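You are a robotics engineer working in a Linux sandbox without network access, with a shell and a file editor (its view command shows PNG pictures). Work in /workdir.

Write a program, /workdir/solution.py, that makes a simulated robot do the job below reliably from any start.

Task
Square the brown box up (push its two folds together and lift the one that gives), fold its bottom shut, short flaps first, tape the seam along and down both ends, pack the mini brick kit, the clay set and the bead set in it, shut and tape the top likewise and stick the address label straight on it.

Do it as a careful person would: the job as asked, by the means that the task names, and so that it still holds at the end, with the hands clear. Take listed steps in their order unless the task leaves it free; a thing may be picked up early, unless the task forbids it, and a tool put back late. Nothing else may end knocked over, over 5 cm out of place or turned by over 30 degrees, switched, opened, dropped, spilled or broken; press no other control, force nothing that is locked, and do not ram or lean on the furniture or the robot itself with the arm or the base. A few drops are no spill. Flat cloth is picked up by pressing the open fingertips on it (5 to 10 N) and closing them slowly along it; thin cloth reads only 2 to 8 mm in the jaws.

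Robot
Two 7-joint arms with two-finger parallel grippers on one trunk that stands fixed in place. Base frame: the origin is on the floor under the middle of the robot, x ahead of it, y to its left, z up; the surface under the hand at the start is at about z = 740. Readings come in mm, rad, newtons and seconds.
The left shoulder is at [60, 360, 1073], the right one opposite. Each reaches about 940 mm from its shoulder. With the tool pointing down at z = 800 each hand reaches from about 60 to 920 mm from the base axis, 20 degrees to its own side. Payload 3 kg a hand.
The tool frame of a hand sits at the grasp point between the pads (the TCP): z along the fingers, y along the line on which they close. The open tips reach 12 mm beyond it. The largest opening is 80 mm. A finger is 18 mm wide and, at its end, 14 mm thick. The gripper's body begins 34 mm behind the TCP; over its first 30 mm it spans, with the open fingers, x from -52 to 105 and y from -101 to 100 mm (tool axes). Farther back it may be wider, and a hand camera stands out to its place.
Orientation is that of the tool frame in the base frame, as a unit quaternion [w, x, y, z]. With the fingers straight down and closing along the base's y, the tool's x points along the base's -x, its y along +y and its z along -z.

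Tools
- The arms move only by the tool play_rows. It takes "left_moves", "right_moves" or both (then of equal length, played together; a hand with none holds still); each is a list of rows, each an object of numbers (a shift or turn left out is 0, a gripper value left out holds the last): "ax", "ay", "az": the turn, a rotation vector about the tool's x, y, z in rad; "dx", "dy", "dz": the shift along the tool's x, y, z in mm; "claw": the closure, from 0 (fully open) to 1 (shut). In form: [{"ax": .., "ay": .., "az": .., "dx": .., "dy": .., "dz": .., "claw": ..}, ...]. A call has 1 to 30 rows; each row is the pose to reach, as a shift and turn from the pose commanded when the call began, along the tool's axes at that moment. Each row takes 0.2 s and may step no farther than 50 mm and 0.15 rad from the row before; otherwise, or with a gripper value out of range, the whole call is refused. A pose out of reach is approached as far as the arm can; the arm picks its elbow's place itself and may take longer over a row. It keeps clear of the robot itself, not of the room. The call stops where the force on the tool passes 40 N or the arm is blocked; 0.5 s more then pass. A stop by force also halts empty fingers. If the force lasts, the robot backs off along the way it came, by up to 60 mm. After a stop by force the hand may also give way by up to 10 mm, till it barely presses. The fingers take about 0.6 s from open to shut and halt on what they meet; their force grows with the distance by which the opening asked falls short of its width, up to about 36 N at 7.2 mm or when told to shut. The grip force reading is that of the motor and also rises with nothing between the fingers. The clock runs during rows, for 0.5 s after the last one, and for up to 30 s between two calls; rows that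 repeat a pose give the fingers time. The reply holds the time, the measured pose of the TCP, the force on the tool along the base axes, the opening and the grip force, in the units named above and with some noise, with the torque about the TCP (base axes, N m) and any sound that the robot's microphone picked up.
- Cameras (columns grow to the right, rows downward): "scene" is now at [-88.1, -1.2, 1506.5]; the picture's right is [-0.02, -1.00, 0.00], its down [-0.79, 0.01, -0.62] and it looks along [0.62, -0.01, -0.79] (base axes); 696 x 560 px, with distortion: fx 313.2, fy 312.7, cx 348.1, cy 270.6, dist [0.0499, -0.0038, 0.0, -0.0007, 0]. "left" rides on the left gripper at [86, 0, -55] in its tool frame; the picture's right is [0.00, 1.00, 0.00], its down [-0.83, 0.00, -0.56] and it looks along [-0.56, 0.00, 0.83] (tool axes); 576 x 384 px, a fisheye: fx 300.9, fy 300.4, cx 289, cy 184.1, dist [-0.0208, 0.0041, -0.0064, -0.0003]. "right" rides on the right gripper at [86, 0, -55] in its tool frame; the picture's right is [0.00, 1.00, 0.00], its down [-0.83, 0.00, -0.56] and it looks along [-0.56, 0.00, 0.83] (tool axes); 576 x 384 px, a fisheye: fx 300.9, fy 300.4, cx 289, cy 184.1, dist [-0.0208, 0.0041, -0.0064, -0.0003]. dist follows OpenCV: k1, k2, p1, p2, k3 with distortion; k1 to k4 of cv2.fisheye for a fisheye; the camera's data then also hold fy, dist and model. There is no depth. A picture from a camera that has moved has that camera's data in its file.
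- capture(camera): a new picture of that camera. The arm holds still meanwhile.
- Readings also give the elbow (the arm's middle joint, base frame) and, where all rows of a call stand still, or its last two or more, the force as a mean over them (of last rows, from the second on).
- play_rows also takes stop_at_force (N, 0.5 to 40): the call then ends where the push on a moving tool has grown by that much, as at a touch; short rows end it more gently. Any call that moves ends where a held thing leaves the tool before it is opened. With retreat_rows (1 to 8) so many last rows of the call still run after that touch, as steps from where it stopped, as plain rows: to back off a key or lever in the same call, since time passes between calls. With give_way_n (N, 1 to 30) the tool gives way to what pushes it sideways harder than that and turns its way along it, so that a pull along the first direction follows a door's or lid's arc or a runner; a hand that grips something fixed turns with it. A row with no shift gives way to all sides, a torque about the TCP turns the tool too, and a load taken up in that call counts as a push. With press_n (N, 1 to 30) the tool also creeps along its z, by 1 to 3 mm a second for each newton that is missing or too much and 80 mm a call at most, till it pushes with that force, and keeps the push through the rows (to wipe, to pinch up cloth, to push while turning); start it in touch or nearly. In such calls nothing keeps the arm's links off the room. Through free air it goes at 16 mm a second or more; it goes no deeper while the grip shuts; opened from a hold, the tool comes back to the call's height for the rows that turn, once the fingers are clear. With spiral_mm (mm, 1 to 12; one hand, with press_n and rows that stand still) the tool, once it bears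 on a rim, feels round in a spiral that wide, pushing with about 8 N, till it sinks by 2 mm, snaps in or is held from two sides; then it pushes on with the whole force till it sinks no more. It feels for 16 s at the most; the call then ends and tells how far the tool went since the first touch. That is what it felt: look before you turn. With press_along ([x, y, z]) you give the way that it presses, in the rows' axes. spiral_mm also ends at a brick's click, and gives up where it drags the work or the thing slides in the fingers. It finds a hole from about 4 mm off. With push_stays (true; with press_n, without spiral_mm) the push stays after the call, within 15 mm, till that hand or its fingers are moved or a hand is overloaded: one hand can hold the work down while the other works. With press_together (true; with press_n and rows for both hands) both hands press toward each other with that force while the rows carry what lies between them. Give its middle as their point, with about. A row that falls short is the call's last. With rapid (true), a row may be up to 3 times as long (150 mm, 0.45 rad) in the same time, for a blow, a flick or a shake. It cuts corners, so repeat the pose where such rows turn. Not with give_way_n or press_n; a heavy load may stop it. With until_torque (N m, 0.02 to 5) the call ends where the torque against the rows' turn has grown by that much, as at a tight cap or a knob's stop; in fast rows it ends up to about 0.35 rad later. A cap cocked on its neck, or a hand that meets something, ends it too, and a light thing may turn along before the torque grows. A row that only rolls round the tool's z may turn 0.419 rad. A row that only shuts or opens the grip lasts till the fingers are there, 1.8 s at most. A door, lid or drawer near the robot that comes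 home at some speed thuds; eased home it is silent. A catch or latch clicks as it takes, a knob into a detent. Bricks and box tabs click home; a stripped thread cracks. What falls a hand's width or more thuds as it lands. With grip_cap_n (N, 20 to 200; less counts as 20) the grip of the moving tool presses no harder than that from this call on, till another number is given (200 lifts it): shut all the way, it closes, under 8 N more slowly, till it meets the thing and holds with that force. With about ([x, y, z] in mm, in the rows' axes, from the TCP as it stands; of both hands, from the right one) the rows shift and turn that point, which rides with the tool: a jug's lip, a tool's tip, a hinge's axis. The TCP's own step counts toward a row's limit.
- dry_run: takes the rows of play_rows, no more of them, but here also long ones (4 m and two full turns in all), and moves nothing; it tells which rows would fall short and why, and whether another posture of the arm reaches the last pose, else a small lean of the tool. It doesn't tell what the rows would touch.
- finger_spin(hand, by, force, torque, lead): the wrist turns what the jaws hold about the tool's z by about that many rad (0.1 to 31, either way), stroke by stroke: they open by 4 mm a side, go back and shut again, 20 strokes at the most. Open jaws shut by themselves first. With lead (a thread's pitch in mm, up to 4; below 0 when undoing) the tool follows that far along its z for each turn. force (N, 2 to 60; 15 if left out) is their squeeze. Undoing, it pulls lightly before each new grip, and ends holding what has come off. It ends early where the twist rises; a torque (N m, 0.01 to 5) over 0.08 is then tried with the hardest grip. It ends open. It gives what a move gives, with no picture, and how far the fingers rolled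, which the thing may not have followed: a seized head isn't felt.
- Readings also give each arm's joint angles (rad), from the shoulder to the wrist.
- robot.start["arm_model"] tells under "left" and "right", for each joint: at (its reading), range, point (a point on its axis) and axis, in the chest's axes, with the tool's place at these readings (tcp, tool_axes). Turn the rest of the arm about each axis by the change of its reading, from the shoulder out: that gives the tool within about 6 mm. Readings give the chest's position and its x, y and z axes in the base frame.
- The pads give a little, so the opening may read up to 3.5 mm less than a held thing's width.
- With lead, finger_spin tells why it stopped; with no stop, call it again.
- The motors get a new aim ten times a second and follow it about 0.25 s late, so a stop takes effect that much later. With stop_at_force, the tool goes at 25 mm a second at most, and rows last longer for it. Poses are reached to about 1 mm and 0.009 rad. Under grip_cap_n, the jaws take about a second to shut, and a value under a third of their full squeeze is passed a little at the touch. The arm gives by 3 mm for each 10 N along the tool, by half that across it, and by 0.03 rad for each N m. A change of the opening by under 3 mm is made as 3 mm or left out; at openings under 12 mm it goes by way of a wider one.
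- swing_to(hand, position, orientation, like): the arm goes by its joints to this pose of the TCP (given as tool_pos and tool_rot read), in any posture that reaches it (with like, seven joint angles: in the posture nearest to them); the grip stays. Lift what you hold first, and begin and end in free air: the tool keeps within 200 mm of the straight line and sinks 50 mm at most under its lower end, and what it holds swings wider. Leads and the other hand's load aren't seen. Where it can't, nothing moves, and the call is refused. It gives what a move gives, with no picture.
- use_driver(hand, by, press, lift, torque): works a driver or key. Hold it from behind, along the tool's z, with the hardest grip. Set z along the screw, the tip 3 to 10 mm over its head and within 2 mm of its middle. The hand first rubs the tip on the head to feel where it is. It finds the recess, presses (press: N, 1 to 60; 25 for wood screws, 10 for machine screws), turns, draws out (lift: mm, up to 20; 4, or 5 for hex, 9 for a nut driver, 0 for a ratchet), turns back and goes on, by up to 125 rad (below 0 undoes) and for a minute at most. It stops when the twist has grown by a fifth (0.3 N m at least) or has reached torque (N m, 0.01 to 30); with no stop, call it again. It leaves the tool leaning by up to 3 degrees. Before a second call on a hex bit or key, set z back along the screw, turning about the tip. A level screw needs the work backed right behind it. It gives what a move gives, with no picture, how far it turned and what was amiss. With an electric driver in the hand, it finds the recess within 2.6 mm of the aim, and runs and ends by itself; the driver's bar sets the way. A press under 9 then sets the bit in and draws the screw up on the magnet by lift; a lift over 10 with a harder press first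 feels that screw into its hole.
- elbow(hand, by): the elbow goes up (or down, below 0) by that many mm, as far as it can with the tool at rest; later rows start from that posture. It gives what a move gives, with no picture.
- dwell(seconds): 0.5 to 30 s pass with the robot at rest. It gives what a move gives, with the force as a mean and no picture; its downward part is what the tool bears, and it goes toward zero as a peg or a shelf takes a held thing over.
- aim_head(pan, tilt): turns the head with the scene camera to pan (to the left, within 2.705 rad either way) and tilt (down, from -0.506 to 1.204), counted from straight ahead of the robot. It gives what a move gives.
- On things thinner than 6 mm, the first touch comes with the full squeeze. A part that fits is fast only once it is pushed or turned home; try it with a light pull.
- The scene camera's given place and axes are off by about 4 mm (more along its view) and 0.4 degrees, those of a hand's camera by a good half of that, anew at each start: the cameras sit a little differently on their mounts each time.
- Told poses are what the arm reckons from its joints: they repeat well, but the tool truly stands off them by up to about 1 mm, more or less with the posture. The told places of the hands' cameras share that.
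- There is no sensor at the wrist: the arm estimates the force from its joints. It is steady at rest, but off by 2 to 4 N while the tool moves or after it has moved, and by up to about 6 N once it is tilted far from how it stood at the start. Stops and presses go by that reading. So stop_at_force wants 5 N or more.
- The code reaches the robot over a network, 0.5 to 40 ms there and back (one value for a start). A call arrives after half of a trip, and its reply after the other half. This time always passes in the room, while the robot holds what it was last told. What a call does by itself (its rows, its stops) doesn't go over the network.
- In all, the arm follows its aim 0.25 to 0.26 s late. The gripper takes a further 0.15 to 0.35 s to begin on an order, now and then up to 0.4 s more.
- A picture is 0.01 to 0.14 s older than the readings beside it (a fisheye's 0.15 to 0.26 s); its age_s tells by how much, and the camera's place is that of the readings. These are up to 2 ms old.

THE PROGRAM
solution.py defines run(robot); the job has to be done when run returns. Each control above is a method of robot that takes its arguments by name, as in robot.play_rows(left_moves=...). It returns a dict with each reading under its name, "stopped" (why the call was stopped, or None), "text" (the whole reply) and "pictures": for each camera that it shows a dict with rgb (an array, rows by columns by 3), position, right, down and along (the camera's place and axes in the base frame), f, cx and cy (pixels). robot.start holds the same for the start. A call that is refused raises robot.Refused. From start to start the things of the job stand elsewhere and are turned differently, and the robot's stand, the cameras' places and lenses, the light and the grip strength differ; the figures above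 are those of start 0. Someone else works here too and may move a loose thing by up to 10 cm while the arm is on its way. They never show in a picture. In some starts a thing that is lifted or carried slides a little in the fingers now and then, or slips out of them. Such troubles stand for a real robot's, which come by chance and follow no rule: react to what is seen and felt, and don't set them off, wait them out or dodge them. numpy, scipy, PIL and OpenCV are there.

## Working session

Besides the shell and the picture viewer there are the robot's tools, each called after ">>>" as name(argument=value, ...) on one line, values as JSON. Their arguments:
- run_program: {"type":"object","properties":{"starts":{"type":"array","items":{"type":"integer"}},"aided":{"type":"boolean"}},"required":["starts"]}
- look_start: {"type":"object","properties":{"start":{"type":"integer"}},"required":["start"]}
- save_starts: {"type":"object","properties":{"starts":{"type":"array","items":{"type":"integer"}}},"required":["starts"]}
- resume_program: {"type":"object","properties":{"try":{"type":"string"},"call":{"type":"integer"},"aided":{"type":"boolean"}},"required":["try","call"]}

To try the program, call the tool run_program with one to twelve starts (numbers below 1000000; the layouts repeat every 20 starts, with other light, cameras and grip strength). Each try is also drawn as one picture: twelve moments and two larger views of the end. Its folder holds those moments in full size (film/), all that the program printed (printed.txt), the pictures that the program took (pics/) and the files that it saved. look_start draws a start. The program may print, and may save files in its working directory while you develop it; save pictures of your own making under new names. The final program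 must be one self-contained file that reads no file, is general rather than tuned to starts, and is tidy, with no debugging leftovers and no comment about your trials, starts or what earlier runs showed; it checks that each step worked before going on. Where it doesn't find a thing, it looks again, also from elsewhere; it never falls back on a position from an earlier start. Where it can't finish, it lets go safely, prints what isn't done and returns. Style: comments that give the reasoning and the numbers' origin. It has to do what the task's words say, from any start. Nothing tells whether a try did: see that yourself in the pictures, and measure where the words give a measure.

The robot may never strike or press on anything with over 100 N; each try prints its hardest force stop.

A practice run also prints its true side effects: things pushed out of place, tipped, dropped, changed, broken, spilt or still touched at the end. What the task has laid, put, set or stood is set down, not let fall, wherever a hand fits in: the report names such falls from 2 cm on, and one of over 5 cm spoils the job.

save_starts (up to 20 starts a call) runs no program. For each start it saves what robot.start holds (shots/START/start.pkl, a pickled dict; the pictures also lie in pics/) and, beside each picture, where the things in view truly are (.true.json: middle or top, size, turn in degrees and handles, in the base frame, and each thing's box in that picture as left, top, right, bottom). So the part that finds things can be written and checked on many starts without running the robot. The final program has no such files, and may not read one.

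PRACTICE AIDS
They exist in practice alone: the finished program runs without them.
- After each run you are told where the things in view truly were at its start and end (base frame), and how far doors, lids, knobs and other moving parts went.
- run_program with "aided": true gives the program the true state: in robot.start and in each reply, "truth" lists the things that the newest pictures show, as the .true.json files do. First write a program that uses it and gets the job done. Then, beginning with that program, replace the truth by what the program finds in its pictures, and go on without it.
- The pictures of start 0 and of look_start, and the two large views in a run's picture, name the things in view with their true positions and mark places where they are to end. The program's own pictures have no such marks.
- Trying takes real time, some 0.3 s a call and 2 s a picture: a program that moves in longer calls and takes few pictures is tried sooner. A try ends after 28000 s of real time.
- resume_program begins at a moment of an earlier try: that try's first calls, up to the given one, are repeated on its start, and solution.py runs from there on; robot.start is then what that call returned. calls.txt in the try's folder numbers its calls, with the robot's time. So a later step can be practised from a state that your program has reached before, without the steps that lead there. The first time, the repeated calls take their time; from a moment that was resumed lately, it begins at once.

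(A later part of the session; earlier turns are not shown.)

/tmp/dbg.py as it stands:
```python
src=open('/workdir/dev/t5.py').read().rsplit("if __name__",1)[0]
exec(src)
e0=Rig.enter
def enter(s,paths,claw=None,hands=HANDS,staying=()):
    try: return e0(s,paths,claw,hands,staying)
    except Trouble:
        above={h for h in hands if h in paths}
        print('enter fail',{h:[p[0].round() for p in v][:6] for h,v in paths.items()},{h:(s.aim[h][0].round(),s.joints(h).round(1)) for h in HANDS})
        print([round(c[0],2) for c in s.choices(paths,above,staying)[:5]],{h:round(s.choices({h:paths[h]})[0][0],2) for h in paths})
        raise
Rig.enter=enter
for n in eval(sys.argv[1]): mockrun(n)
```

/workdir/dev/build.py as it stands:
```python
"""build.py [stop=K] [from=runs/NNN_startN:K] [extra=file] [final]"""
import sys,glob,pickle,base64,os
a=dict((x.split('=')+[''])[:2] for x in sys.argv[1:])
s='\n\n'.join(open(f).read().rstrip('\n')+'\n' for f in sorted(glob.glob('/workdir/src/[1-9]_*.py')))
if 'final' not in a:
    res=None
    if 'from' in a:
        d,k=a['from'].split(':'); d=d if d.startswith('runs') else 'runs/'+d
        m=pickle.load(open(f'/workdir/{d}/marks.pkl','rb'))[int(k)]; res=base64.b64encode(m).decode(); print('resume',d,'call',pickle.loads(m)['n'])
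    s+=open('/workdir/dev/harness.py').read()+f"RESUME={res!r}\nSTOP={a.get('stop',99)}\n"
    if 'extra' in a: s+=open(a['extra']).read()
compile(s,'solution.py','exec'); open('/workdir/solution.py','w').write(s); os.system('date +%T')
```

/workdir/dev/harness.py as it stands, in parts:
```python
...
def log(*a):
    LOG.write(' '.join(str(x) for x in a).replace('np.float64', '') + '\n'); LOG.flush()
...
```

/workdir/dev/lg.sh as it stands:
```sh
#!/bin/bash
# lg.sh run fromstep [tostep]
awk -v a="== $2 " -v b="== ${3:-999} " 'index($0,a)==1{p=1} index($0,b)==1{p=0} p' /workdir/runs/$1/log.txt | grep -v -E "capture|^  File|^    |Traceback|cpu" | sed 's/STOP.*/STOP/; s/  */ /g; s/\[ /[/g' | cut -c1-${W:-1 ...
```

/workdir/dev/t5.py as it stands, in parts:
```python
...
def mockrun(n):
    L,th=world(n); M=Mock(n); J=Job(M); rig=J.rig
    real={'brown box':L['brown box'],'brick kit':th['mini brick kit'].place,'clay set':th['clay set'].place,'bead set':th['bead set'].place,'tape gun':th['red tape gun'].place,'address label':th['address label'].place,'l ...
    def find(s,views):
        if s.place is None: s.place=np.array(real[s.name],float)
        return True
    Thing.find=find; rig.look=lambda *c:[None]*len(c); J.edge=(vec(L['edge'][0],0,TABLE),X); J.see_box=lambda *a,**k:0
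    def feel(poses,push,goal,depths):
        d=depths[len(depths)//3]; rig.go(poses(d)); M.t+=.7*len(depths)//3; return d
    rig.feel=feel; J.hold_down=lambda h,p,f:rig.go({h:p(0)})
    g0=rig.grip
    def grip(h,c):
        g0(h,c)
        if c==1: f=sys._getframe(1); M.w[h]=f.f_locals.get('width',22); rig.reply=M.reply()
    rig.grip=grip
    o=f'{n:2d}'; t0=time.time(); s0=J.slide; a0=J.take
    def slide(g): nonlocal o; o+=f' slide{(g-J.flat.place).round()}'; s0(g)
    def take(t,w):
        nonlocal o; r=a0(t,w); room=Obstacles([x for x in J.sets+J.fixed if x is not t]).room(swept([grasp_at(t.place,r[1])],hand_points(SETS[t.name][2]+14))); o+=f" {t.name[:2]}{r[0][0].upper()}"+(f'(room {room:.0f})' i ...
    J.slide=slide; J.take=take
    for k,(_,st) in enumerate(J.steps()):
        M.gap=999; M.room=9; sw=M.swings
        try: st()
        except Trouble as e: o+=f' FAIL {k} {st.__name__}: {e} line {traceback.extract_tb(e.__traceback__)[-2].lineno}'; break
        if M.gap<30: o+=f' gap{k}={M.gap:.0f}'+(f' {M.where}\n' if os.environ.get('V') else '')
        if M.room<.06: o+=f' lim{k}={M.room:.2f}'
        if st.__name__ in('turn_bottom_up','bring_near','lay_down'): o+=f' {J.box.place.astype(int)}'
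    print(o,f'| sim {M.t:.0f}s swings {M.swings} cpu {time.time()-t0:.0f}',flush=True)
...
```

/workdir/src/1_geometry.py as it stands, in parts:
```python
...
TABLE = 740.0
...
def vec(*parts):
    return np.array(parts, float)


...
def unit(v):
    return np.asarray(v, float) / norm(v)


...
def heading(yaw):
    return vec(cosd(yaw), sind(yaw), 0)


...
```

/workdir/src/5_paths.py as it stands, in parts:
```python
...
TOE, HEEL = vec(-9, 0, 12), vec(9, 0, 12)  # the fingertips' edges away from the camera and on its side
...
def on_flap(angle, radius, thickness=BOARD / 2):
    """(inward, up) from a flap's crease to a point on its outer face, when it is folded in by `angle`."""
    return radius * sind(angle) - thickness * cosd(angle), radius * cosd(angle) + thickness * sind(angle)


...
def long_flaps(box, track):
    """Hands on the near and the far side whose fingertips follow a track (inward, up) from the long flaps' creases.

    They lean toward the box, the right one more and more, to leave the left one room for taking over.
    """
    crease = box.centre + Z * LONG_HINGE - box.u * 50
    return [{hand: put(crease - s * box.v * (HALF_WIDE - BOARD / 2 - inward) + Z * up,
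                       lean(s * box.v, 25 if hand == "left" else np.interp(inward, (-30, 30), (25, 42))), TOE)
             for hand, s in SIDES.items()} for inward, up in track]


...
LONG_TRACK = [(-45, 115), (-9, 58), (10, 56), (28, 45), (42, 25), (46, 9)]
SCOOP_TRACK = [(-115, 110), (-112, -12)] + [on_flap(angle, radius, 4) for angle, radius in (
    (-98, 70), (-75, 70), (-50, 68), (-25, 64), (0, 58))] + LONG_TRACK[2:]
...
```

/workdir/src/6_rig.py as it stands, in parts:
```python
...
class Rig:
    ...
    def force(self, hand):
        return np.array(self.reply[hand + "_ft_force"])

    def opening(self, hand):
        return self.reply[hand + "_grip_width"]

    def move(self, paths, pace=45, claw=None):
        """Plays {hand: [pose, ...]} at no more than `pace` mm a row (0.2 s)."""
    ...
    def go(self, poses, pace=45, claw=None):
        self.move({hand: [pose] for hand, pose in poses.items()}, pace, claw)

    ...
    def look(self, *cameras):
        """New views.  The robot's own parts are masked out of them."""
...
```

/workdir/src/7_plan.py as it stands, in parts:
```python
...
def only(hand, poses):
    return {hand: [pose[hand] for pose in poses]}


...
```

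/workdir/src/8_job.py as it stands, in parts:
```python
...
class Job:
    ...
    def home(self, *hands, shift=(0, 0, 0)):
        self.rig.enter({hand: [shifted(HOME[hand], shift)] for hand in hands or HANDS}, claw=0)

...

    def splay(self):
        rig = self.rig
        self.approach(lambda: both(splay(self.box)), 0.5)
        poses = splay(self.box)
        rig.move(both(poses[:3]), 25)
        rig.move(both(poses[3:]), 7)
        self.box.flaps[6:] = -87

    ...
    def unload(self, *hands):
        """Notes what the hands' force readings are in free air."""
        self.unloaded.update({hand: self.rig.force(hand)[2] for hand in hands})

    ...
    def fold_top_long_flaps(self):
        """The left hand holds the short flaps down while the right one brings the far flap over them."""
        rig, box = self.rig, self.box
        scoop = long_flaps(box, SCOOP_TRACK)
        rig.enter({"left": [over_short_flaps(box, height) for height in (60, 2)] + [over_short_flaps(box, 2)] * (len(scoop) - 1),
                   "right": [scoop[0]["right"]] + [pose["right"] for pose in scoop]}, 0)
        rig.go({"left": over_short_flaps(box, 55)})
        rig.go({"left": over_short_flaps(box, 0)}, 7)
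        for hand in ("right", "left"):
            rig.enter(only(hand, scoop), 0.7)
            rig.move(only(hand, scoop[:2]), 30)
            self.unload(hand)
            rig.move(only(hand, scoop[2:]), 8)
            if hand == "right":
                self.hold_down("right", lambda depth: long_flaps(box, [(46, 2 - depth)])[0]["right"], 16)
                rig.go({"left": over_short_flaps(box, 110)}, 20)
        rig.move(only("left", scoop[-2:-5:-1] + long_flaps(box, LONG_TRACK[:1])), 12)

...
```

```bash
cd /workdir; W=220 dev/lg.sh 030_start7 14 | sed 's/w80//g; s/ T\[[^]]*\]//g' | grep -v -E "^ #[0-9]+ [0-9]+s enter"
```

```text
== 14 lay the box down (call 204, 255s)
 #207 265s swing swing_to L[532 -37 1130] F[0 -3 1]  ql[0.8 0.8 -0.8 1.1 1.4 2.4 -1. ] 
 #209 269s approach L[532 -36 1002] F[-1 -2 1] w31 R[396 -377 1003] F[0 -2 -4] w30 
 refit [429.6 -192.8 68.3] -> [428.6 -187.2 67.6] skew -0.2 flaps [90. 90. 90. 90. 1. 1. 6. 3.] match 0.76 true [431.5 -190.5 876. -112. 90. ]
 #213 271s carry L[519 -66 892] F[-1 -3 2] w31 R[407 -337 893] F[0 -1 -3] w30 
 #214 272s feel L[518 -69 892] F[-2 -3 4] w31 R[408 -334 893] F[-1 -2 -4] w30 
 #215 272s feel L[517 -71 892] F[-2 -3 5] w31 R[409 -332 892] F[-1 -3 -5] w30 
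 #216 273s feel L[516 -72 892] F[-1 -4 3] w31 R[410 -330 892] F[0 -2 -5] w30 
 #217 274s feel L[516 -73 892] F[-1 -2 2] w31 R[410 -330 893] F[-1 -2 -4] w30 box[352 -157 876] y-112 w90 b94,94,90,90 t-0,-0,1,0 
 #218 274s feel L[517 -74 892] F[2 2 2] w30 R[411 -329 893] F[-3 -6 -4] w30 
 #219 275s feel L[517 -74 892] F[3 4 2] w30 R[411 -329 893] F[-3 -8 -4] w30 box[353 -156 877] y-112 w90 b94,94,90,90 t-0,-0,1,0 
 #220 276s feel L[517 -73 892] F[4 7 2] w30 R[412 -329 893] F[-5 -10 -5] w30 box[353 -157 877] y-112 w90 b94,94,90,90 t-0,-0,1,0 
 #221 278s carry L[517 -73 1010] F[4 8 0] w30 R[412 -328 1011] F[-6 -12 -5] w30 box[353 -156 994] y-112 w90 b94,93,90,90 t-0,-0,1,0 
 #222 282s carry L[465 -61 878] F[0 11 2] w31 R[464 -338 879] F[-1 -9 -2] w31 box[476 -201 758] y-90 w90 b93,93,90,90 t-0,-0,1,0 
 #223 283s feel L[465 -61 872] F[1 11 3] w31 R[463 -338 873] F[-2 -12 -2] w30 box[475 -201 751] y-90 w90 b93,93,90,90 t-0,-0,1,0 
 #224 284s feel L[465 -61 870] F[0 11 3] w31 R[463 -338 871] F[0 -12 -2] w30 box[475 -201 750] y-90 w90 b93,93,90,90 t-0,-0,1,0 
 #225 284s feel L[465 -61 868] F[2 12 3] w31 R[463 -338 869] F[0 -12 -2] w30 box[476 -201 748] y-90 w90 b93,93,90,90 t-0,-0,1,1 
 #226 285s feel L[465 -61 866] F[2 12 4] w30 R[463 -338 867] F[0 -12 -2] w31 box[476 -201 746] y-90 w90 b93,93,90,90 t-0,-0,1,2 
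 #227 286s feel L[465 -61 865] F[1 11 6] w30 R[463 -338 866] F[-1 -12 -1] w30 box[477 -201 745] y-90 w90 b93,93,90,90 t-0,-0,1,2 
 #228 286s feel L[465 -62 863] F[-1 11 5] w30 R[464 -338 863] F[0 -14 -2] w30 box[479 -201 744] y-90 w90 b93,93,90,90 t-0,-0,1,1 
 #229 287s feel L[465 -62 861] F[-2 12 6] w30 R[464 -338 862] F[0 -13 -1] w30 box[481 -200 743] y-90 w90 b93,93,90,90 t-0,-0,1,1 
 #230 288s feel L[465 -62 860] F[1 11 5] w30 R[464 -339 860] F[0 -12 0] w30 box[481 -200 742] y-90 w90 b93,93,90,90 t-0,-0,1,1 
 #231 290s carry L[464 -50 868] F[0 2 0] w31 R[464 -351 868] F[1 0 -1] w30 box[478 -200 742] y-90 w90 b93,93,90,90 t-0,-0,1,1 
 #232 292s carry L[464 -16 976] F[0 2 2] w31 R[465 -384 976] F[0 -2 -2] w30 
 refit [480. -200. 90.] -> [480.7 -196.7 90.5] skew 0.9 flaps [90. 89. 91. 92. 4. 2. 6. 2.] match 0.75 true [478. -200. 828.5 -90. 0. ]
== 15 stand the box up (call 235, 292s)
 REFUSED swing_to it found no way there; nothing moved
 #239 304s swing swing_to L[508 -14 1130] F[0 -3 1] w31 ql[-1.9 -0.6 2. 1.7 1.5 2.1 -1. ] 
 #241 306s approach L[508 -12 985] F[-1 -2 1] w31 R[512 -380 985] F[-1 -1 -3] w30 
 refit [480.7 -196.7 90.5] -> [479.1 -196.7 89.3] skew 0.1 flaps [89. 89. 91. 91. 2. 3. 4. 0.] match 0.68 true [478. -200. 828.5 -90. 0. ]
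 #245 308s carry L[508 -51 874] F[0 -2 3] w31 R[506 -344 875] F[-1 -2 -2] w30 
 #246 309s feel L[510 -54 874] F[2 -1 4] w31 R[506 -340 875] F[-1 -2 -3] w30 
 #247 310s feel L[509 -56 875] F[0 -2 4] w31 R[507 -338 875] F[-1 -2 -4] w30 box[478 -199 742] y-90 w90 b93,93,90,90 t-0,-0,1,1 
 #248 311s feel L[509 -58 875] F[0 -1 3] w31 R[507 -337 875] F[-1 -2 -3] w30 box[478 -198 742] y-90 w90 b93,93,90,90 t-0,-0,1,1 
 #249 311s feel L[509 -59 875] F[-1 0 3] w30 R[507 -336 875] F[-1 -3 -4] w30 box[478 -197 742] y-90 w90 b93,92,90,90 t-0,-0,1,1 
 #250 312s feel L[510 -59 875] F[0 3 2] w30 R[507 -336 875] F[-2 -6 -4] w30 
 #251 313s feel L[510 -59 875] F[0 5 2] w30 R[507 -336 875] F[-2 -9 -3] w31 
 #252 313s feel L[512 -59 875] F[1 9 2] w30 R[507 -336 875] F[-1 -11 -4] w30 
 #253 316s carry L[512 -59 1040] F[1 7 0] w30 R[507 -336 1041] F[-1 -12 -4] w30 box[479 -197 908] y-90 w90 b92,92,90,90 t-0,-0,1,1 
 #254 320s carry L[435 -58 833] F[0 11 2] w31 R[436 -334 834] F[-1 -9 0] w31 box[568 -195 795] y-89 w90 b92,92,90,90 t-0,-0,1,1 
 #255 321s feel L[435 -59 828] F[2 10 2] w31 R[436 -335 827] F[-1 -8 -2] w30 box[569 -195 793] y-89 w90 b92,92,90,90 t-0,-0,1,1 
 #256 322s feel L[435 -58 826] F[2 11 1] w31 R[437 -334 825] F[1 -8 -2] w30 box[570 -195 793] y-89 w90 b92,92,90,90 t-0,-0,1,1 
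 #257 323s feel L[435 -59 825] F[1 12 2] w31 R[436 -335 824] F[0 -10 -3] w30 box[570 -195 793] y-90 w90 b92,92,90,90 t-0,-0,1,1 
 #258 323s feel L[435 -59 822] F[3 10 4] w31 R[436 -335 822] F[0 -11 -1] w30 box[570 -195 792] y-90 w90 b92,92,90,90 t-0,-0,1,1 
 #259 324s feel L[435 -59 821] F[0 8 6] w30 R[437 -335 822] F[-1 -11 3] w30 
 #260 326s carry L[434 -47 820] F[0 -1 2] w31 R[437 -348 821] F[0 0 -3] w30 box[570 -195 792] y-89 w90 b92,92,90,90 t-0,-0,1,1 
 #261 327s carry L[433 -14 931] F[-1 -2 1] w31 R[437 -381 932] F[0 -1 -2] w30 
 refit [480.7 -196.7 90.5] -> [485.4 -197. 91.6] skew 1.3 flaps [89. 89. 91. 91. 3. 8. 6. 5.] match 0.59 true [483. -196.5 792. -89. 90. ]
== 16 draw the box near (call 264, 327s)
 #267 337s swing swing_to R[500 -441 1129] F[0 -1 -1] w30 qr[-0.6 -0.1 0.4 2. -0. 1.6 -0.2] 
 #269 339s approach L[399 -200 990] F[0 0 2] w56 R[500 -440 1120] F[0 0 -1] w56 
 refit [485.4 -197. 91.6] -> [483.7 -196.2 90.5] skew 1.7 flaps [89. 89. 91. 91. 3. 1. 4. 2.] match 0.67 true [483. -196.5 792. -89. 90. ]
 #273 341s bring_near L[397 -197 920] F[-1 -2 1] w56 
 #274 343s grip L[397 -197 920] F[0 -1 1] w3 box[571 -195 792] y-89 w90 b92,92,90,90 t-0,-0,0,1 
 #275 345s bring_near L[350 -157 920] F[0 -2 0] w3 box[511 -222 792] y-112 w90 b92,91,90,90 t-0,-0,-0,1 
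 #276 346s grip L[350 -157 920] F[0 -2 0] w40 box[511 -222 792] y-112 w90 b91,91,90,90 t-0,-0,-0,1 
 #277 347s bring_near L[349 -157 991] F[-1 -1 0] w40 
== 17 open the top wide (call 277, 347s)
 #280 355s swing swing_to R[561 -244 1130] F[-1 -1 -1] w56 qr[-1.2 0.7 1.7 1.9 -0.4 1.6 -2.1] 
 #282 358s approach L[299 -137 1028] F[1 0 1] w40 R[561 -243 1028] F[-3 -1 -1] w40 
 refit [430. -190. 68.] -> [429.8 -189.7 68. ] skew 0.3 flaps [89. 89. 88. 89. 1. -0. 4. 2.] match 0.83 true [430. -190. 792. -112. 90.]
 #286 360s splay L[364 -162 906] F[0 0 2] w40 R[495 -217 905] F[-2 -1 -2] w40 box[511 -222 792] y-112 w90 b91,91,90,90 t-0,-0,-3,-2 
 #287 366s splay L[321 -145 864] F[0 -1 2] w40 R[539 -234 863] F[0 -1 -1] w40 box[510 -224 792] y-112 w90 b91,91,90,90 t0,-0,-82,-81 
 #288 369s splay L[321 -146 916] F[-1 -2 2] w40 R[539 -234 915] F[-1 -1 -1] w40 
== 18 pack the brick kit (call 288, 369s)
 refit [429.8 -189.7 68. ] -> [428.6 -191.2 68. ] skew 0.1 flaps [89. 89. 88. 89. 1. 1. -86. -83.] match 0.55 true [429. -191.5 792. -112. 90. ]
 #294 378s take L[309 199 856] F[-2 -2 2]  
 find brick kit: [312.5 196.7 86.7] (0.0s) err [-1.5 -0.3 -0.3]
 #296 379s take L[313 196 806] F[0 -1 1] w70 
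 #297 380s take L[313 196 781] F[0 -2 0] w70 
 #298 382s grip L[312 197 782] F[-1 -2 2] w54 
 #299 383s take L[312 197 802] F[-1 0 0] w54 
 #300 387s pack_set L[403 -180 1011] F[-1 -1 -1] w54 
 #301 389s pack_set L[404 -180 879] F[-1 -2 -1] w54 
 #302 391s pack_set L[402 -180 816] F[-1 -2 0] w54 
 #303 391s feel L[403 -181 812] F[-2 -1 0] w54 
 #304 392s feel L[403 -180 811] F[-2 -2 0] w54 
 #305 393s feel L[403 -180 809] F[-2 0 -1] w54 
 #306 393s feel L[403 -180 807] F[0 0 1] w54 
 #307 394s feel L[403 -180 805] F[-1 0 0] w54 
 #308 395s feel L[403 -180 803] F[-2 -2 3] w54 box[510 -224 792] y-112 w90 b91,91,90,90 t0,-0,-83,-81 
 #309 396s feel L[403 -180 803] F[-3 -2 6] w54 
 #310 397s grip L[403 -180 803] F[-2 -2 2] w63 box[510 -224 792] y-112 w90 b90,90,90,90 t0,-0,-82,-81 
 #311 398s pack_set L[403 -181 914] F[-2 -1 1] w63 
== 19 pack the clay set (call 311, 398s)
 refit [428.6 -191.2 68. ] -> [426.8 -189.7 67.3] skew 0.2 flaps [89. 89. 87. 88. -3. 0. -81. -80.] match 0.83 true [429. -191.5 792. -112. 90. ]
 #317 406s take L[423 196 856] F[-1 -1 0]  
 find clay set: [424.5 196. 112.6] (0.0s) err [-1.5 -0. -0.4]
 #319 407s take L[425 196 806] F[-1 0 1] w66 
 #320 408s take L[424 196 781] F[0 -1 0] w66 
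 #321 410s grip L[424 196 781] F[0 0 0] w51 
 #322 411s take L[424 196 801] F[0 0 -3] w51 
 #323 415s pack_set L[453 -201 1010] F[0 -2 -1] w51 
 #324 417s pack_set L[453 -201 878] F[0 -1 0] w51 
 #325 418s pack_set L[452 -200 816] F[-1 -1 0] w51 
 #326 419s feel L[452 -200 813] F[-1 -1 -2] w51 
 #327 420s feel L[452 -200 811] F[-1 0 -2] w51 
 #328 420s feel L[453 -200 808] F[0 -1 -2] w51 
 #329 421s feel L[453 -200 807] F[0 0 -1] w51 
 #330 422s feel L[453 -200 804] F[-2 -1 1] w51 
 #331 423s feel L[453 -200 804] F[-2 0 3] w51 
 #332 423s feel L[453 -201 804] F[-2 0 8] w51 
 #333 426s grip L[453 -200 805] F[0 0 2] w60 box[509 -224 792] y-112 w90 b90,90,90,90 t0,-0,-82,-81 
 #334 427s pack_set L[453 -200 914] F[-2 -1 1] w60 
== 20 pack the bead set (call 334, 427s)
 refit [426.8 -189.7 67.3] -> [425.5 -190. 67.7] skew 0.6 flaps [89. 88. 86. 86. 3. 0. -79. -81.] match 0.95 true [428.5 -191.5 792. -112. 90. ]
 #340 436s swing swing_to R[690 -54 1129] F[0 -1 -1]  qr[-0.3 0.9 1.3 1.2 -0.9 1.6 0.7] 
 #342 439s take R[689 -54 850] F[0 -1 0]  
 find bead set: [691.6 -51.9 8.4] (0.0s) err [-0.4 1.1 0.4]
 #344 440s take R[692 -52 800] F[0 -1 0] w54 
 #345 442s take R[692 -52 775] F[0 -1 0] w54 
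 #346 443s grip R[692 -52 775] F[0 -1 1] w38 
 #347 444s take R[692 -52 795] F[0 -1 0] w38 
 #348 448s pack_set R[426 -190 1010] F[0 -1 -2] w38 
 #349 450s pack_set R[426 -190 897] F[-1 -1 -1] w38 
 #350 451s pack_set R[426 -190 833] F[0 0 0] w38 
 #351 452s feel R[426 -190 830] F[0 0 0] w38 
 #352 452s feel R[426 -191 828] F[0 0 -1] w38 
 #353 453s feel R[426 -190 826] F[0 -1 0] w38 
 #354 454s feel R[426 -190 825] F[0 0 0] w38 
 #355 455s feel R[426 -190 823] F[0 0 -1] w38 
 #356 455s feel R[426 -190 823] F[-2 0 5] w38 
 #357 456s feel R[426 -190 822] F[-1 0 8] w38 
 #358 458s grip R[426 -190 823] F[-1 1 1] w48 
 #359 460s pack_set R[426 -191 931] F[0 -1 -2] w48 
== 21 fold the top's short flaps (call 359, 460s)
 #362 464s approach L[500 -9 977] F[-1 -2 2]  R[351 -371 976] F[0 -1 1]  
 refit [425.5 -190. 67.7] -> [427.1 -190.6 68. ] skew -1.1 flaps [89. 88. 82. 82. -2. 3. -82. -81.] match 0.71 true [428.5 -191.5 792. -112. 90. ]
 #366 466s fold_short_flaps L[496 -19 907] F[0 0 2]  R[358 -362 907] F[1 0 0]  box[509 -224 792] y-112 w90 b90,90,90,90 t1,1,-82,-81 
 #367 471s fold_short_flaps L[479 -62 839] F[0 -5 8]  R[376 -321 838] F[0 0 8]  box[509 -224 792] y-112 w90 b90,90,90,90 t120,124,-82,-81 
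 #368 473s fold_short_flaps dwell L[479 -62 839] F[-1 -5 7]  R[376 -321 838] F[0 0 8]  box[509 -224 792] y-112 w90 b90,90,90,90 t121,124,-82,-81 
 #369 475s fold_short_flaps L[480 -60 912] F[0 -2 0]  R[375 -321 912] F[0 -1 -2]  box[509 -223 792] y-112 w90 b90,90,90,90 t67,69,-82,-81 
== end (call 369, 475s)
```

```bash
cd /workdir; python - <<'E'
p='src/5_paths.py'; s=open(p).read()
a=s.index('SCOOP_TRACK = '); b=s.index('def splay')
s=s[:a]+'''# A splayed flap is taken from below: the fingertips come in so low that they miss its edge, then rise under it.
SCOOP_TRACK = [(-110, 110), (-102, -24), (-73, -24)] + [on_flap(angle, radius) for angle, radius in (
    (-92, 73), (-74, 73), (-56, 73), (-38, 72), (-20, 68), (-2, 62))] + LONG_TRACK[2:]


'''+s[b:]
s=s.replace('''25 if hand == "left" else np.interp(inward, (-30, 30), (25, 42))), TOE)''','''np.interp(inward, (-30, 30), (30, 25 if hand == "left" else 42))), TOE)''')
open(p,'w').write(s)
p='src/8_job.py'; s=open(p).read()
s=s.replace('''            rig.move(only(hand, scoop[:2]), 30)
            self.unload(hand)
            rig.move(only(hand, scoop[2:]), 8)''','''            rig.move(only(hand, scoop[:2]), 30)
            self.unload(hand)
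            rig.move(only(hand, scoop[2:]), 8)''')
open(p,'w').write(s)
E
cat > dev/x2.py <<'E'
def lookat(eye,target,x=None):
    z=unit(target-eye); y=unit(np.cross(z,Z)); d=np.cross(z,y)
    C=np.column_stack([-y,-d,z]); M=np.column_stack([[0,1,0],unit([-.83,0,-.56]),unit([-.56,0,.83])])
    R=C@M.T; return eye-R@vec(86,0,-55),R
def after(job,P):
    rig=job.rig; box=job.box
    try:
        rig.look('scene')
        if rig.opening('right')>40 and rig.force('left')[2]<8:
            job.home(); rig.look('scene')
            lf=job.leaflet.place; t=vec(lf[0]+25,lf[1]-90,TABLE+55); l=vec(*job.label.place[:2],815)+heading(job.label.place[2])*40
            pr=lookat(t+vec(-130,0,190),t); pl=lookat(l+vec(-130,60,100),l); log(pr,pl)
            rig.enter({'left':[pl],'right':[pr]},0); rig.go({'left':pl,'right':pr}); rig.look('left','right')
    except Exception as e: log(traceback.format_exc())
E
cd dev; V=1 OMP_NUM_THREADS=1 python /tmp/dbg.py "[7]" | cut -c1-400; cd ..; python dev/build.py from=030_start7:22 extra=dev/x2.py
```

```text
21:51:30
resume runs/030_start7 call 369Traceback (most recent call last):
  File "/tmp/dbg.py", line 12, in <module>
    for n in eval(sys.argv[1]): mockrun(n)
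                                ~~~~~~~^^^
  File "<string>", line 25, in mockrun
  File "/workdir/src/8_job.py", line 359, in hand_over
    self.box = box.refit(rig.look("scene", *HANDS), spread=4.0, loose=1.0)[0]
               ~~~~~~~~~^^^^^^^^^^^^^^^^^^^^^^^^^^^^^^^^^^^^^^^^^^^^^^^^^^
  File "/workdir/src/4_things.py", line 173, in refit
    masks = [cv2.morphologyEx(view.mask("brown"), cv2.MORPH_CLOSE, np.ones((3, 3), np.uint8)) for view in views]
                              ^^^^^^^^^
AttributeError: 'NoneType' object has no attribute 'mask'
```

```bash
cd /workdir/dev; sed -i 's/    Thing.find=find;/    Box.refit=lambda s,*a,**k:(s,1); Thing.find=find;/' t5.py; sed -i 's/    g0=rig.grip/    J.roller_push=lambda f:7\n    g0=rig.grip/' t5.py; V=1 OMP_NUM_THREADS=1 python /tmp/dbg.py "[7]" | cut -c1-400; cp /tmp/dbg.py dbg.py
```

```text
 7 [ 430 -190   68] [ 480 -200   90] [ 430 -190   68] brL clL beR | sim 505s swings 18 cpu 19
```

>>> resume_program(try="runs/030_start7", call=369, aided=true)

```text
start 7: the program ran to its end; ended at 610 s after 89 calls; force stops 1, the hardest at 40 N; side effects: order box back top is still touched; order box front top is still touched; order gun is still touched; picture: runs/031_start7/film.png
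truly, at the start (base frame, mm): brown box middle [470.0, -155.0, 742.0], turned -90.0 degrees; mini brick kit middle [314.0, 197.0, 760.0], turned 87.0 degrees; brown box inside top [425.0, -155.0, 828.0], turned -90.0 degrees; clay set middle [426.0, 196.0, 760.0], turned -67.0 degrees; bead set middle [692.0, -53.0, 757.0], turned 8.0 degrees; address label middle [570.0, 120.0, 815.0], turned -90.0 degrees; label feeder middle [596.0, 120.0, 777.0], turned -90.0 degrees; brown box back top flap middle [564.0, -325.0, 752.0], turned to 0.0 degrees (shut 90.0, open 0.0); brown box front top flap middle [564.0, -155.0, 742.0], turned to 0.0 degrees (shut 90.0, open 0.0); brown box left top flap middle [560.0, -120.0, 749.0], turned to 0.0 degrees (shut 90.0, open 0.0); brown box back wall middle [470.0, -325.0, 752.0], turned to 178.0 degrees (shut 90.0, open 0.0); brown box left wall middle [470.0, -120.0, 749.0], turned to 2.0 degrees (shut 90.0, open 0.0); brown box back bottom flap middle [376.0, -325.0, 752.0], turned to 0.0 degrees (shut 90.0, open 0.0); brown box front bottom flap middle [376.0, -155.0, 742.0], turned to 0.0 degrees (shut 90.0, open 0.0); brown box left bottom flap middle [380.0, -120.0, 749.0], turned to 0.0 degrees (shut 90.0, open 0.0); box leaflet middle [869.0, -260.0, 873.0], turned -90.0 degrees
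truly, at the end (base frame, mm): brown box middle [450.0, -200.0, 792.0], turned -120.0 degrees; mini brick kit middle [345.0, -142.0, 767.0], turned 60.0 degrees; brown box inside top [375.0, -156.0, 748.0], turned -120.0 degrees; clay set middle [400.0, -175.0, 767.0], turned -121.0 degrees; bead set middle [371.0, -158.0, 804.0], turned -31.0 degrees; address label middle [570.0, 120.0, 815.0], turned -90.0 degrees; brown box back top flap middle [336.0, -134.0, 854.0], turned to 75.1 degrees (shut 90.0, open 0.0); brown box front top flap middle [415.0, -180.0, 857.0], turned to 70.7 degrees (shut 90.0, open 0.0); red tape gun middle [459.0, -95.0, 998.0], turned 72.0 degrees; brown box right top flap middle [335.0, -225.0, 840.0], turned to 89.0 degrees (shut 90.0, open 0.0); brown box left top flap middle [415.0, -89.0, 840.0], turned to 88.8 degrees (shut 90.0, open 0.0); brown box back wall middle [300.0, -113.0, 792.0], turned to 90.4 degrees (shut 90.0, open 0.0); brown box back bottom flap middle [337.0, -135.0, 742.0], turned to 90.0 degrees (shut 90.0, open 0.0); brown box right wall middle [313.0, -262.0, 792.0], turned to 89.6 degrees (shut 90.0, open 0.0); brown box left wall middle [436.0, -52.0, 792.0], turned to 89.6 degrees (shut 90.0, open 0.0); brown box right bottom flap middle [335.0, -225.0, 745.0], turned to 89.8 degrees (shut 90.0, open 0.0)
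truly, parts that move: brown box back top flap turns from 90 (shut) to 0 (open) degrees: 0 at the start, -82.6 to 84.5 on the way, 75.1 at the end; brown box front top flap turns from 90 (shut) to 0 (open) degrees: 0 at the start, -81.2 to 90.6 on the way, 70.7 at the end; brown box left top flap turns from 90 (shut) to 0 (open) degrees: 0 at the start, 0 to 119.5 on the way, 88.8 at the end; brown box back wall turns from 90 (shut) to 0 (open) degrees: 178 at the start, 90.4 to 178 on the way, 90.4 at the end; brown box left wall turns from 90 (shut) to 0 (open) degrees: 2 at the start, 2 to 89.8 on the way, 89.6 at the end; brown box back bottom flap turns from 90 (shut) to 0 (open) degrees: 0 at the start, 0 to 90.3 on the way, 90 at the end; brown box front bottom flap turns from 90 (shut) to 0 (open) degrees: 0 at the start, 0 to 90.5 on the way, 90 at the end; brown box left bottom flap turns from 90 (shut) to 0 (open) degrees: 0 at the start, 0 to 0 on the way, 0 at the end
FAILED at 26 make way for the tape gun: Stopped('stopped in row 1 (left hand): the force on the tool passed its limit at 40 N (the readings are from after the stop); the commanded pose is now the measured one')
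```

```bash
cd /workdir; W=220 dev/lg.sh 031_start7 22 | sed 's/w80//g; s/ T\[[^]]*\]//g; s/b9[0-9],9[0-9],9[0-9],9[0-9]//' | grep -v -E "^ #[0-9]+ [0-9]+s enter" | awk '/ roll |hold_down/{if(!/heard: snap|box|STOP/){n++; if(n%3)next}}1'; ls runs/031_start7/pics/*.png
```

```text
== 22 fold the top's long flaps (call 369, 475s)
 #371 478s swing swing_to L[377 -170 1130] F[-1 -1 -1]  gap3(15, 14) ql[-0.7 -0.7 1.5 1.9 0.7 1. 0.2] 
 #372 484s swing swing_to R[604 -315 1130] F[-2 0 -1]  qr[-1. 0.9 1.5 1.5 -0.4 1.9 -2.2] 
 #374 486s fold_top_long_flaps L[376 -170 903] F[0 0 0]  
 #375 488s fold_top_long_flaps L[377 -170 848] F[0 0 3]  box[510 -221 792] y-112 w90  t96,96,-82,-80 
 #377 492s fold_top_long_flaps R[596 -312 825] F[-1 -1 -1] w24 box[510 -221 792] y-112 w90  t95,96,-82,-80 
 #378 499s fold_top_long_flaps R[467 -260 878] F[-1 -2 6] w24 box[509 -221 792] y-112 w90  t95,96,-82,54 
 #379 500s fold_top_long_flaps R[460 -258 859] F[-1 -2 10] w24 box[509 -221 792] y-112 w90  t95,96,-82,91 
 #381 503s fold_top_long_flaps L[376 -170 958] F[1 -1 0]  R[461 -258 859] F[-6 -4 26] w24 box[509 -221 792] y-112 w90  t90,90,-82,90 
 #383 508s swing swing_to L[213 -159 1130] F[2 1 2]  R[461 -257 859] F[-6 -4 25] w24 ql[0.3 -0.4 1. 2.3 -0.1 0.8 1. ] 
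 #385 512s fold_top_long_flaps L[221 -162 825] F[1 0 0] w24 R[461 -257 859] F[-6 -3 25] w24 
 #386 519s fold_top_long_flaps L[352 -214 882] F[-2 2 5] w24 R[461 -257 859] F[-5 -3 25] w24 box[509 -221 792] y-112 w90  t90,90,52,90 
 #387 520s fold_top_long_flaps L[360 -217 863] F[2 0 7] w24 R[461 -257 859] F[-5 -3 25] w24 box[509 -221 792] y-112 w90  t90,90,84,90 
 #388 523s fold_top_long_flaps L[273 -182 965] F[0 1 -1] w24 R[461 -257 859] F[-5 -4 25] w24 box[509 -221 792] y-112 w90  t90,90,12,90 
== 23 hold the top shut (call 388, 523s)
 REFUSED swing_to it found no way there; nothing moved
 REFUSED swing_to it found no way there; nothing moved
 REFUSED swing_to it found no way there; nothing moved
 #390 534s swing swing_to L[470 230 1130] F[1 -2 2] w24 R[461 -257 859] F[-4 -2 25] w24 ql[0.3 -0.4 0. 2.3 0. 1.2 0.3] 
 REFUSED swing_to it found no way there; nothing moved
 REFUSED swing_to it found no way there; nothing moved
 REFUSED swing_to it found no way there; nothing moved
 #391 543s swing swing_to L[369 -227 1130] F[2 2 0] w24 R[461 -257 859] F[-4 -3 25] w24 ql[-0. 0.5 1.4 1.9 -1.3 1.2 1.2] box[509 -220 792] y-112 w90  t90,90,12,90 
 #392 544s hand_over L[363 -225 963] F[1 0 2]  R[461 -257 859] F[-4 -2 25] w24 
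 #393 550s hand_over L[418 -242 875] F[23 -18 16]  R[455 -253 859] F[-16 6 29] w24 gap36(14, 15) box[504 -218 792] y-114 w90  t90,90,68,90 
 #394 551s hold_down L[419 -242 870] F[23 -18 15]  R[455 -253 859] F[-17 7 28] w24 gap31(14, 15) box[504 -218 792] y-115 w90  t90,90,71,90 
 #395 552s hold_down L[419 -242 868] F[24 -17 13]  R[455 -253 859] F[-17 7 28] w24 gap30(14, 15) box[504 -218 792] y-115 w90  t90,90,72,90 
 #396 552s hold_down L[419 -242 867] F[23 -17 14]  R[455 -253 859] F[-17 7 29] w24 gap31(14, 15) box[504 -218 792] y-115 w90  t90,90,73,90 
 #398 554s hold_down L[419 -242 866] F[24 -18 17]  R[455 -253 859] F[-17 7 29] w24 gap31(14, 15) box[504 -218 792] y-115 w90  t90,90,74,90 
 #399 555s hand_over L[408 -240 864] F[3 -3 10] w79 R[483 -267 897] F[-2 -2 -1] w24 box[494 -223 792] y-119 w90  t90,90,76,87 
 #400 556s hold_down L[408 -240 864] F[3 -2 8]  box[493 -223 792] y-119 w90  t90,90,76,86 
 #401 556s hold_down L[408 -240 864] F[3 -2 10]  
 #402 557s hold_down L[408 -240 864] F[3 -2 11] w79 box[493 -223 792] y-119 w90  t90,90,76,87 
 #404 559s hold_down L[408 -240 862] F[4 -2 15] w79 box[493 -223 792] y-119 w90  t90,90,77,88 
 #406 560s hold_down L[408 -240 861] F[4 -2 18] w79 box[493 -223 792] y-119 w90  t90,90,78,89 
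 #407 561s hold_down L[408 -240 861] F[4 -2 19] w79 
 #408 562s hold_down L[408 -240 860] F[4 -3 21] w79 box[493 -223 792] y-119 w90  t90,90,78,90 
 refit [427.1 -190.6 68. ] -> [420. -188.6 63.3] skew -4.8 flaps [89. 88. 82. 82. 90. 90. 91. 90.] match 0.37 true [417. -181. 792. -119. 90.]
== 24 pick up the tape gun (call 411, 562s)
 #413 568s swing swing_to L[408 -240 860] F[4 -2 22] w79 R[470 -430 1130] F[1 0 -2] w24 qr[-0.2 -0.4 -0. 2.4 -0. 1.2 -0.2] 
 #415 571s fetch_gun L[407 -240 860] F[3 -2 24] w79 R[437 -618 879] F[0 0 -1] w64 
 find tape gun: [477.6 -593.8 9.9] (0.0s) err [-3.4 1.2 -0.1]
 #417 572s fetch_gun L[407 -240 860] F[3 -3 22] w79 R[436 -618 809] F[-1 0 -1] w64 
 #418 573s fetch_gun L[407 -240 860] F[3 -3 22] w79 R[437 -618 769] F[-1 0 1] w64 
 #419 575s grip L[407 -240 860] F[3 -3 21] w79 R[436 -618 769] F[-1 -1 1] w22 
== 25 tape the top's first end (call 419, 575s)
 #420 580s start_tape L[407 -240 860] F[3 -4 21] w79 R[518 6 1142] F[-1 -2 -7] w22 
 #421 582s start_tape L[407 -240 860] F[3 -3 22] w79 R[503 -23 976] F[0 -1 -8] w22 
 #424 585s roll L[407 -240 860] F[3 -2 22] w79 R[500 -30 976] F[2 2 -8] w22 
 #427 587s roll L[407 -240 860] F[3 -3 21] w79 R[496 -36 976] F[1 4 -8] w22 
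 #429 588s roll L[407 -240 860] F[3 -3 22] w79 R[495 -38 976] F[1 4 -8] w22 box[493 -224 792] y-119 w90  t90,90,79,90 
 #430 589s roll L[407 -240 860] F[3 -3 22] w79 R[495 -39 988] F[3 4 -9] w22 | heard: snap, rip 
 #431 590s roll L[407 -240 860] F[3 -3 22] w79 R[494 -40 1002] F[2 4 -10] w22 gap39(8, 15) box[492 -224 792] y-119 w90  t90,90,79,90 
 #433 592s roll L[407 -240 860] F[2 -3 21] w79 R[494 -41 1027] F[2 4 -8] w23 gap33(8, 15) 
 #434 596s start_tape L[407 -240 860] F[2 -2 22] w79 R[459 -111 1045] F[4 5 -7] w22 gap23(8, 16) 
 #437 598s roll L[407 -240 860] F[2 -3 22] w79 R[456 -117 1042] F[1 4 -7] w22 gap22(8, 16) box[492 -224 792] y-120 w90  t90,90,79,90 
 #438 599s roll L[407 -240 860] F[2 -3 21] w79 R[456 -117 1041] F[2 5 -8] w22 gap22(8, 16) 
 #441 601s roll L[407 -240 860] F[2 -3 22]  R[456 -117 1037] F[3 3 -7] w22 gap21(8, 16) 
 #444 603s roll L[407 -240 860] F[2 -3 21]  R[456 -117 1036] F[3 2 0] w22 gap22(8, 16) 
 #447 605s roll L[406 -240 860] F[2 -3 22]  R[446 -135 1031] F[3 8 -9] w24 gap20(8, 16) 
== 26 make way for the tape gun (call 447, 605s)
 #448 608s make_way L[370 -157 878] F[3 -8 26] w79 R[445 -135 1032] F[0 7 -5] w24 box[451 -200 792] y-120 w90  t90,89,76,71 
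 #449 609s hold_down L[370 -157 877] F[2 -8 34] w79 R[445 -135 1032] F[0 8 -6] w24 box[451 -200 792] y-120 w90  t90,89,76,72 
 #450 610s hold_down L[370 -157 876] F[2 -6 37] w79 R[445 -135 1031] F[1 7 -6] w24 box[451 -200 792] y-120 w90  t90,89,77,72 
 #451 610s hold_down L[369 -157 879] F[0 1 8]  R[444 -134 1032] F[0 2 -6] w24 gap111(16, 15) ql[0. 0.7 1.1 2.2 -2.1 0.9 2.1] qr[0. 0.5 0.2 1.8 0.8 2.2 0.2] STOP
<run_path>.Stopped: stopped in row 1 (left hand): the force on the tool passed its limit at 40 N (the readings are from after the stop); the commanded pose is now the measured one

== end (call 452, 610s)
runs/031_start7/pics/466_scene.png
runs/031_start7/pics/467_left.png
runs/031_start7/pics/468_right.png
runs/031_start7/pics/473_right.png
runs/031_start7/pics/510_scene.png
```

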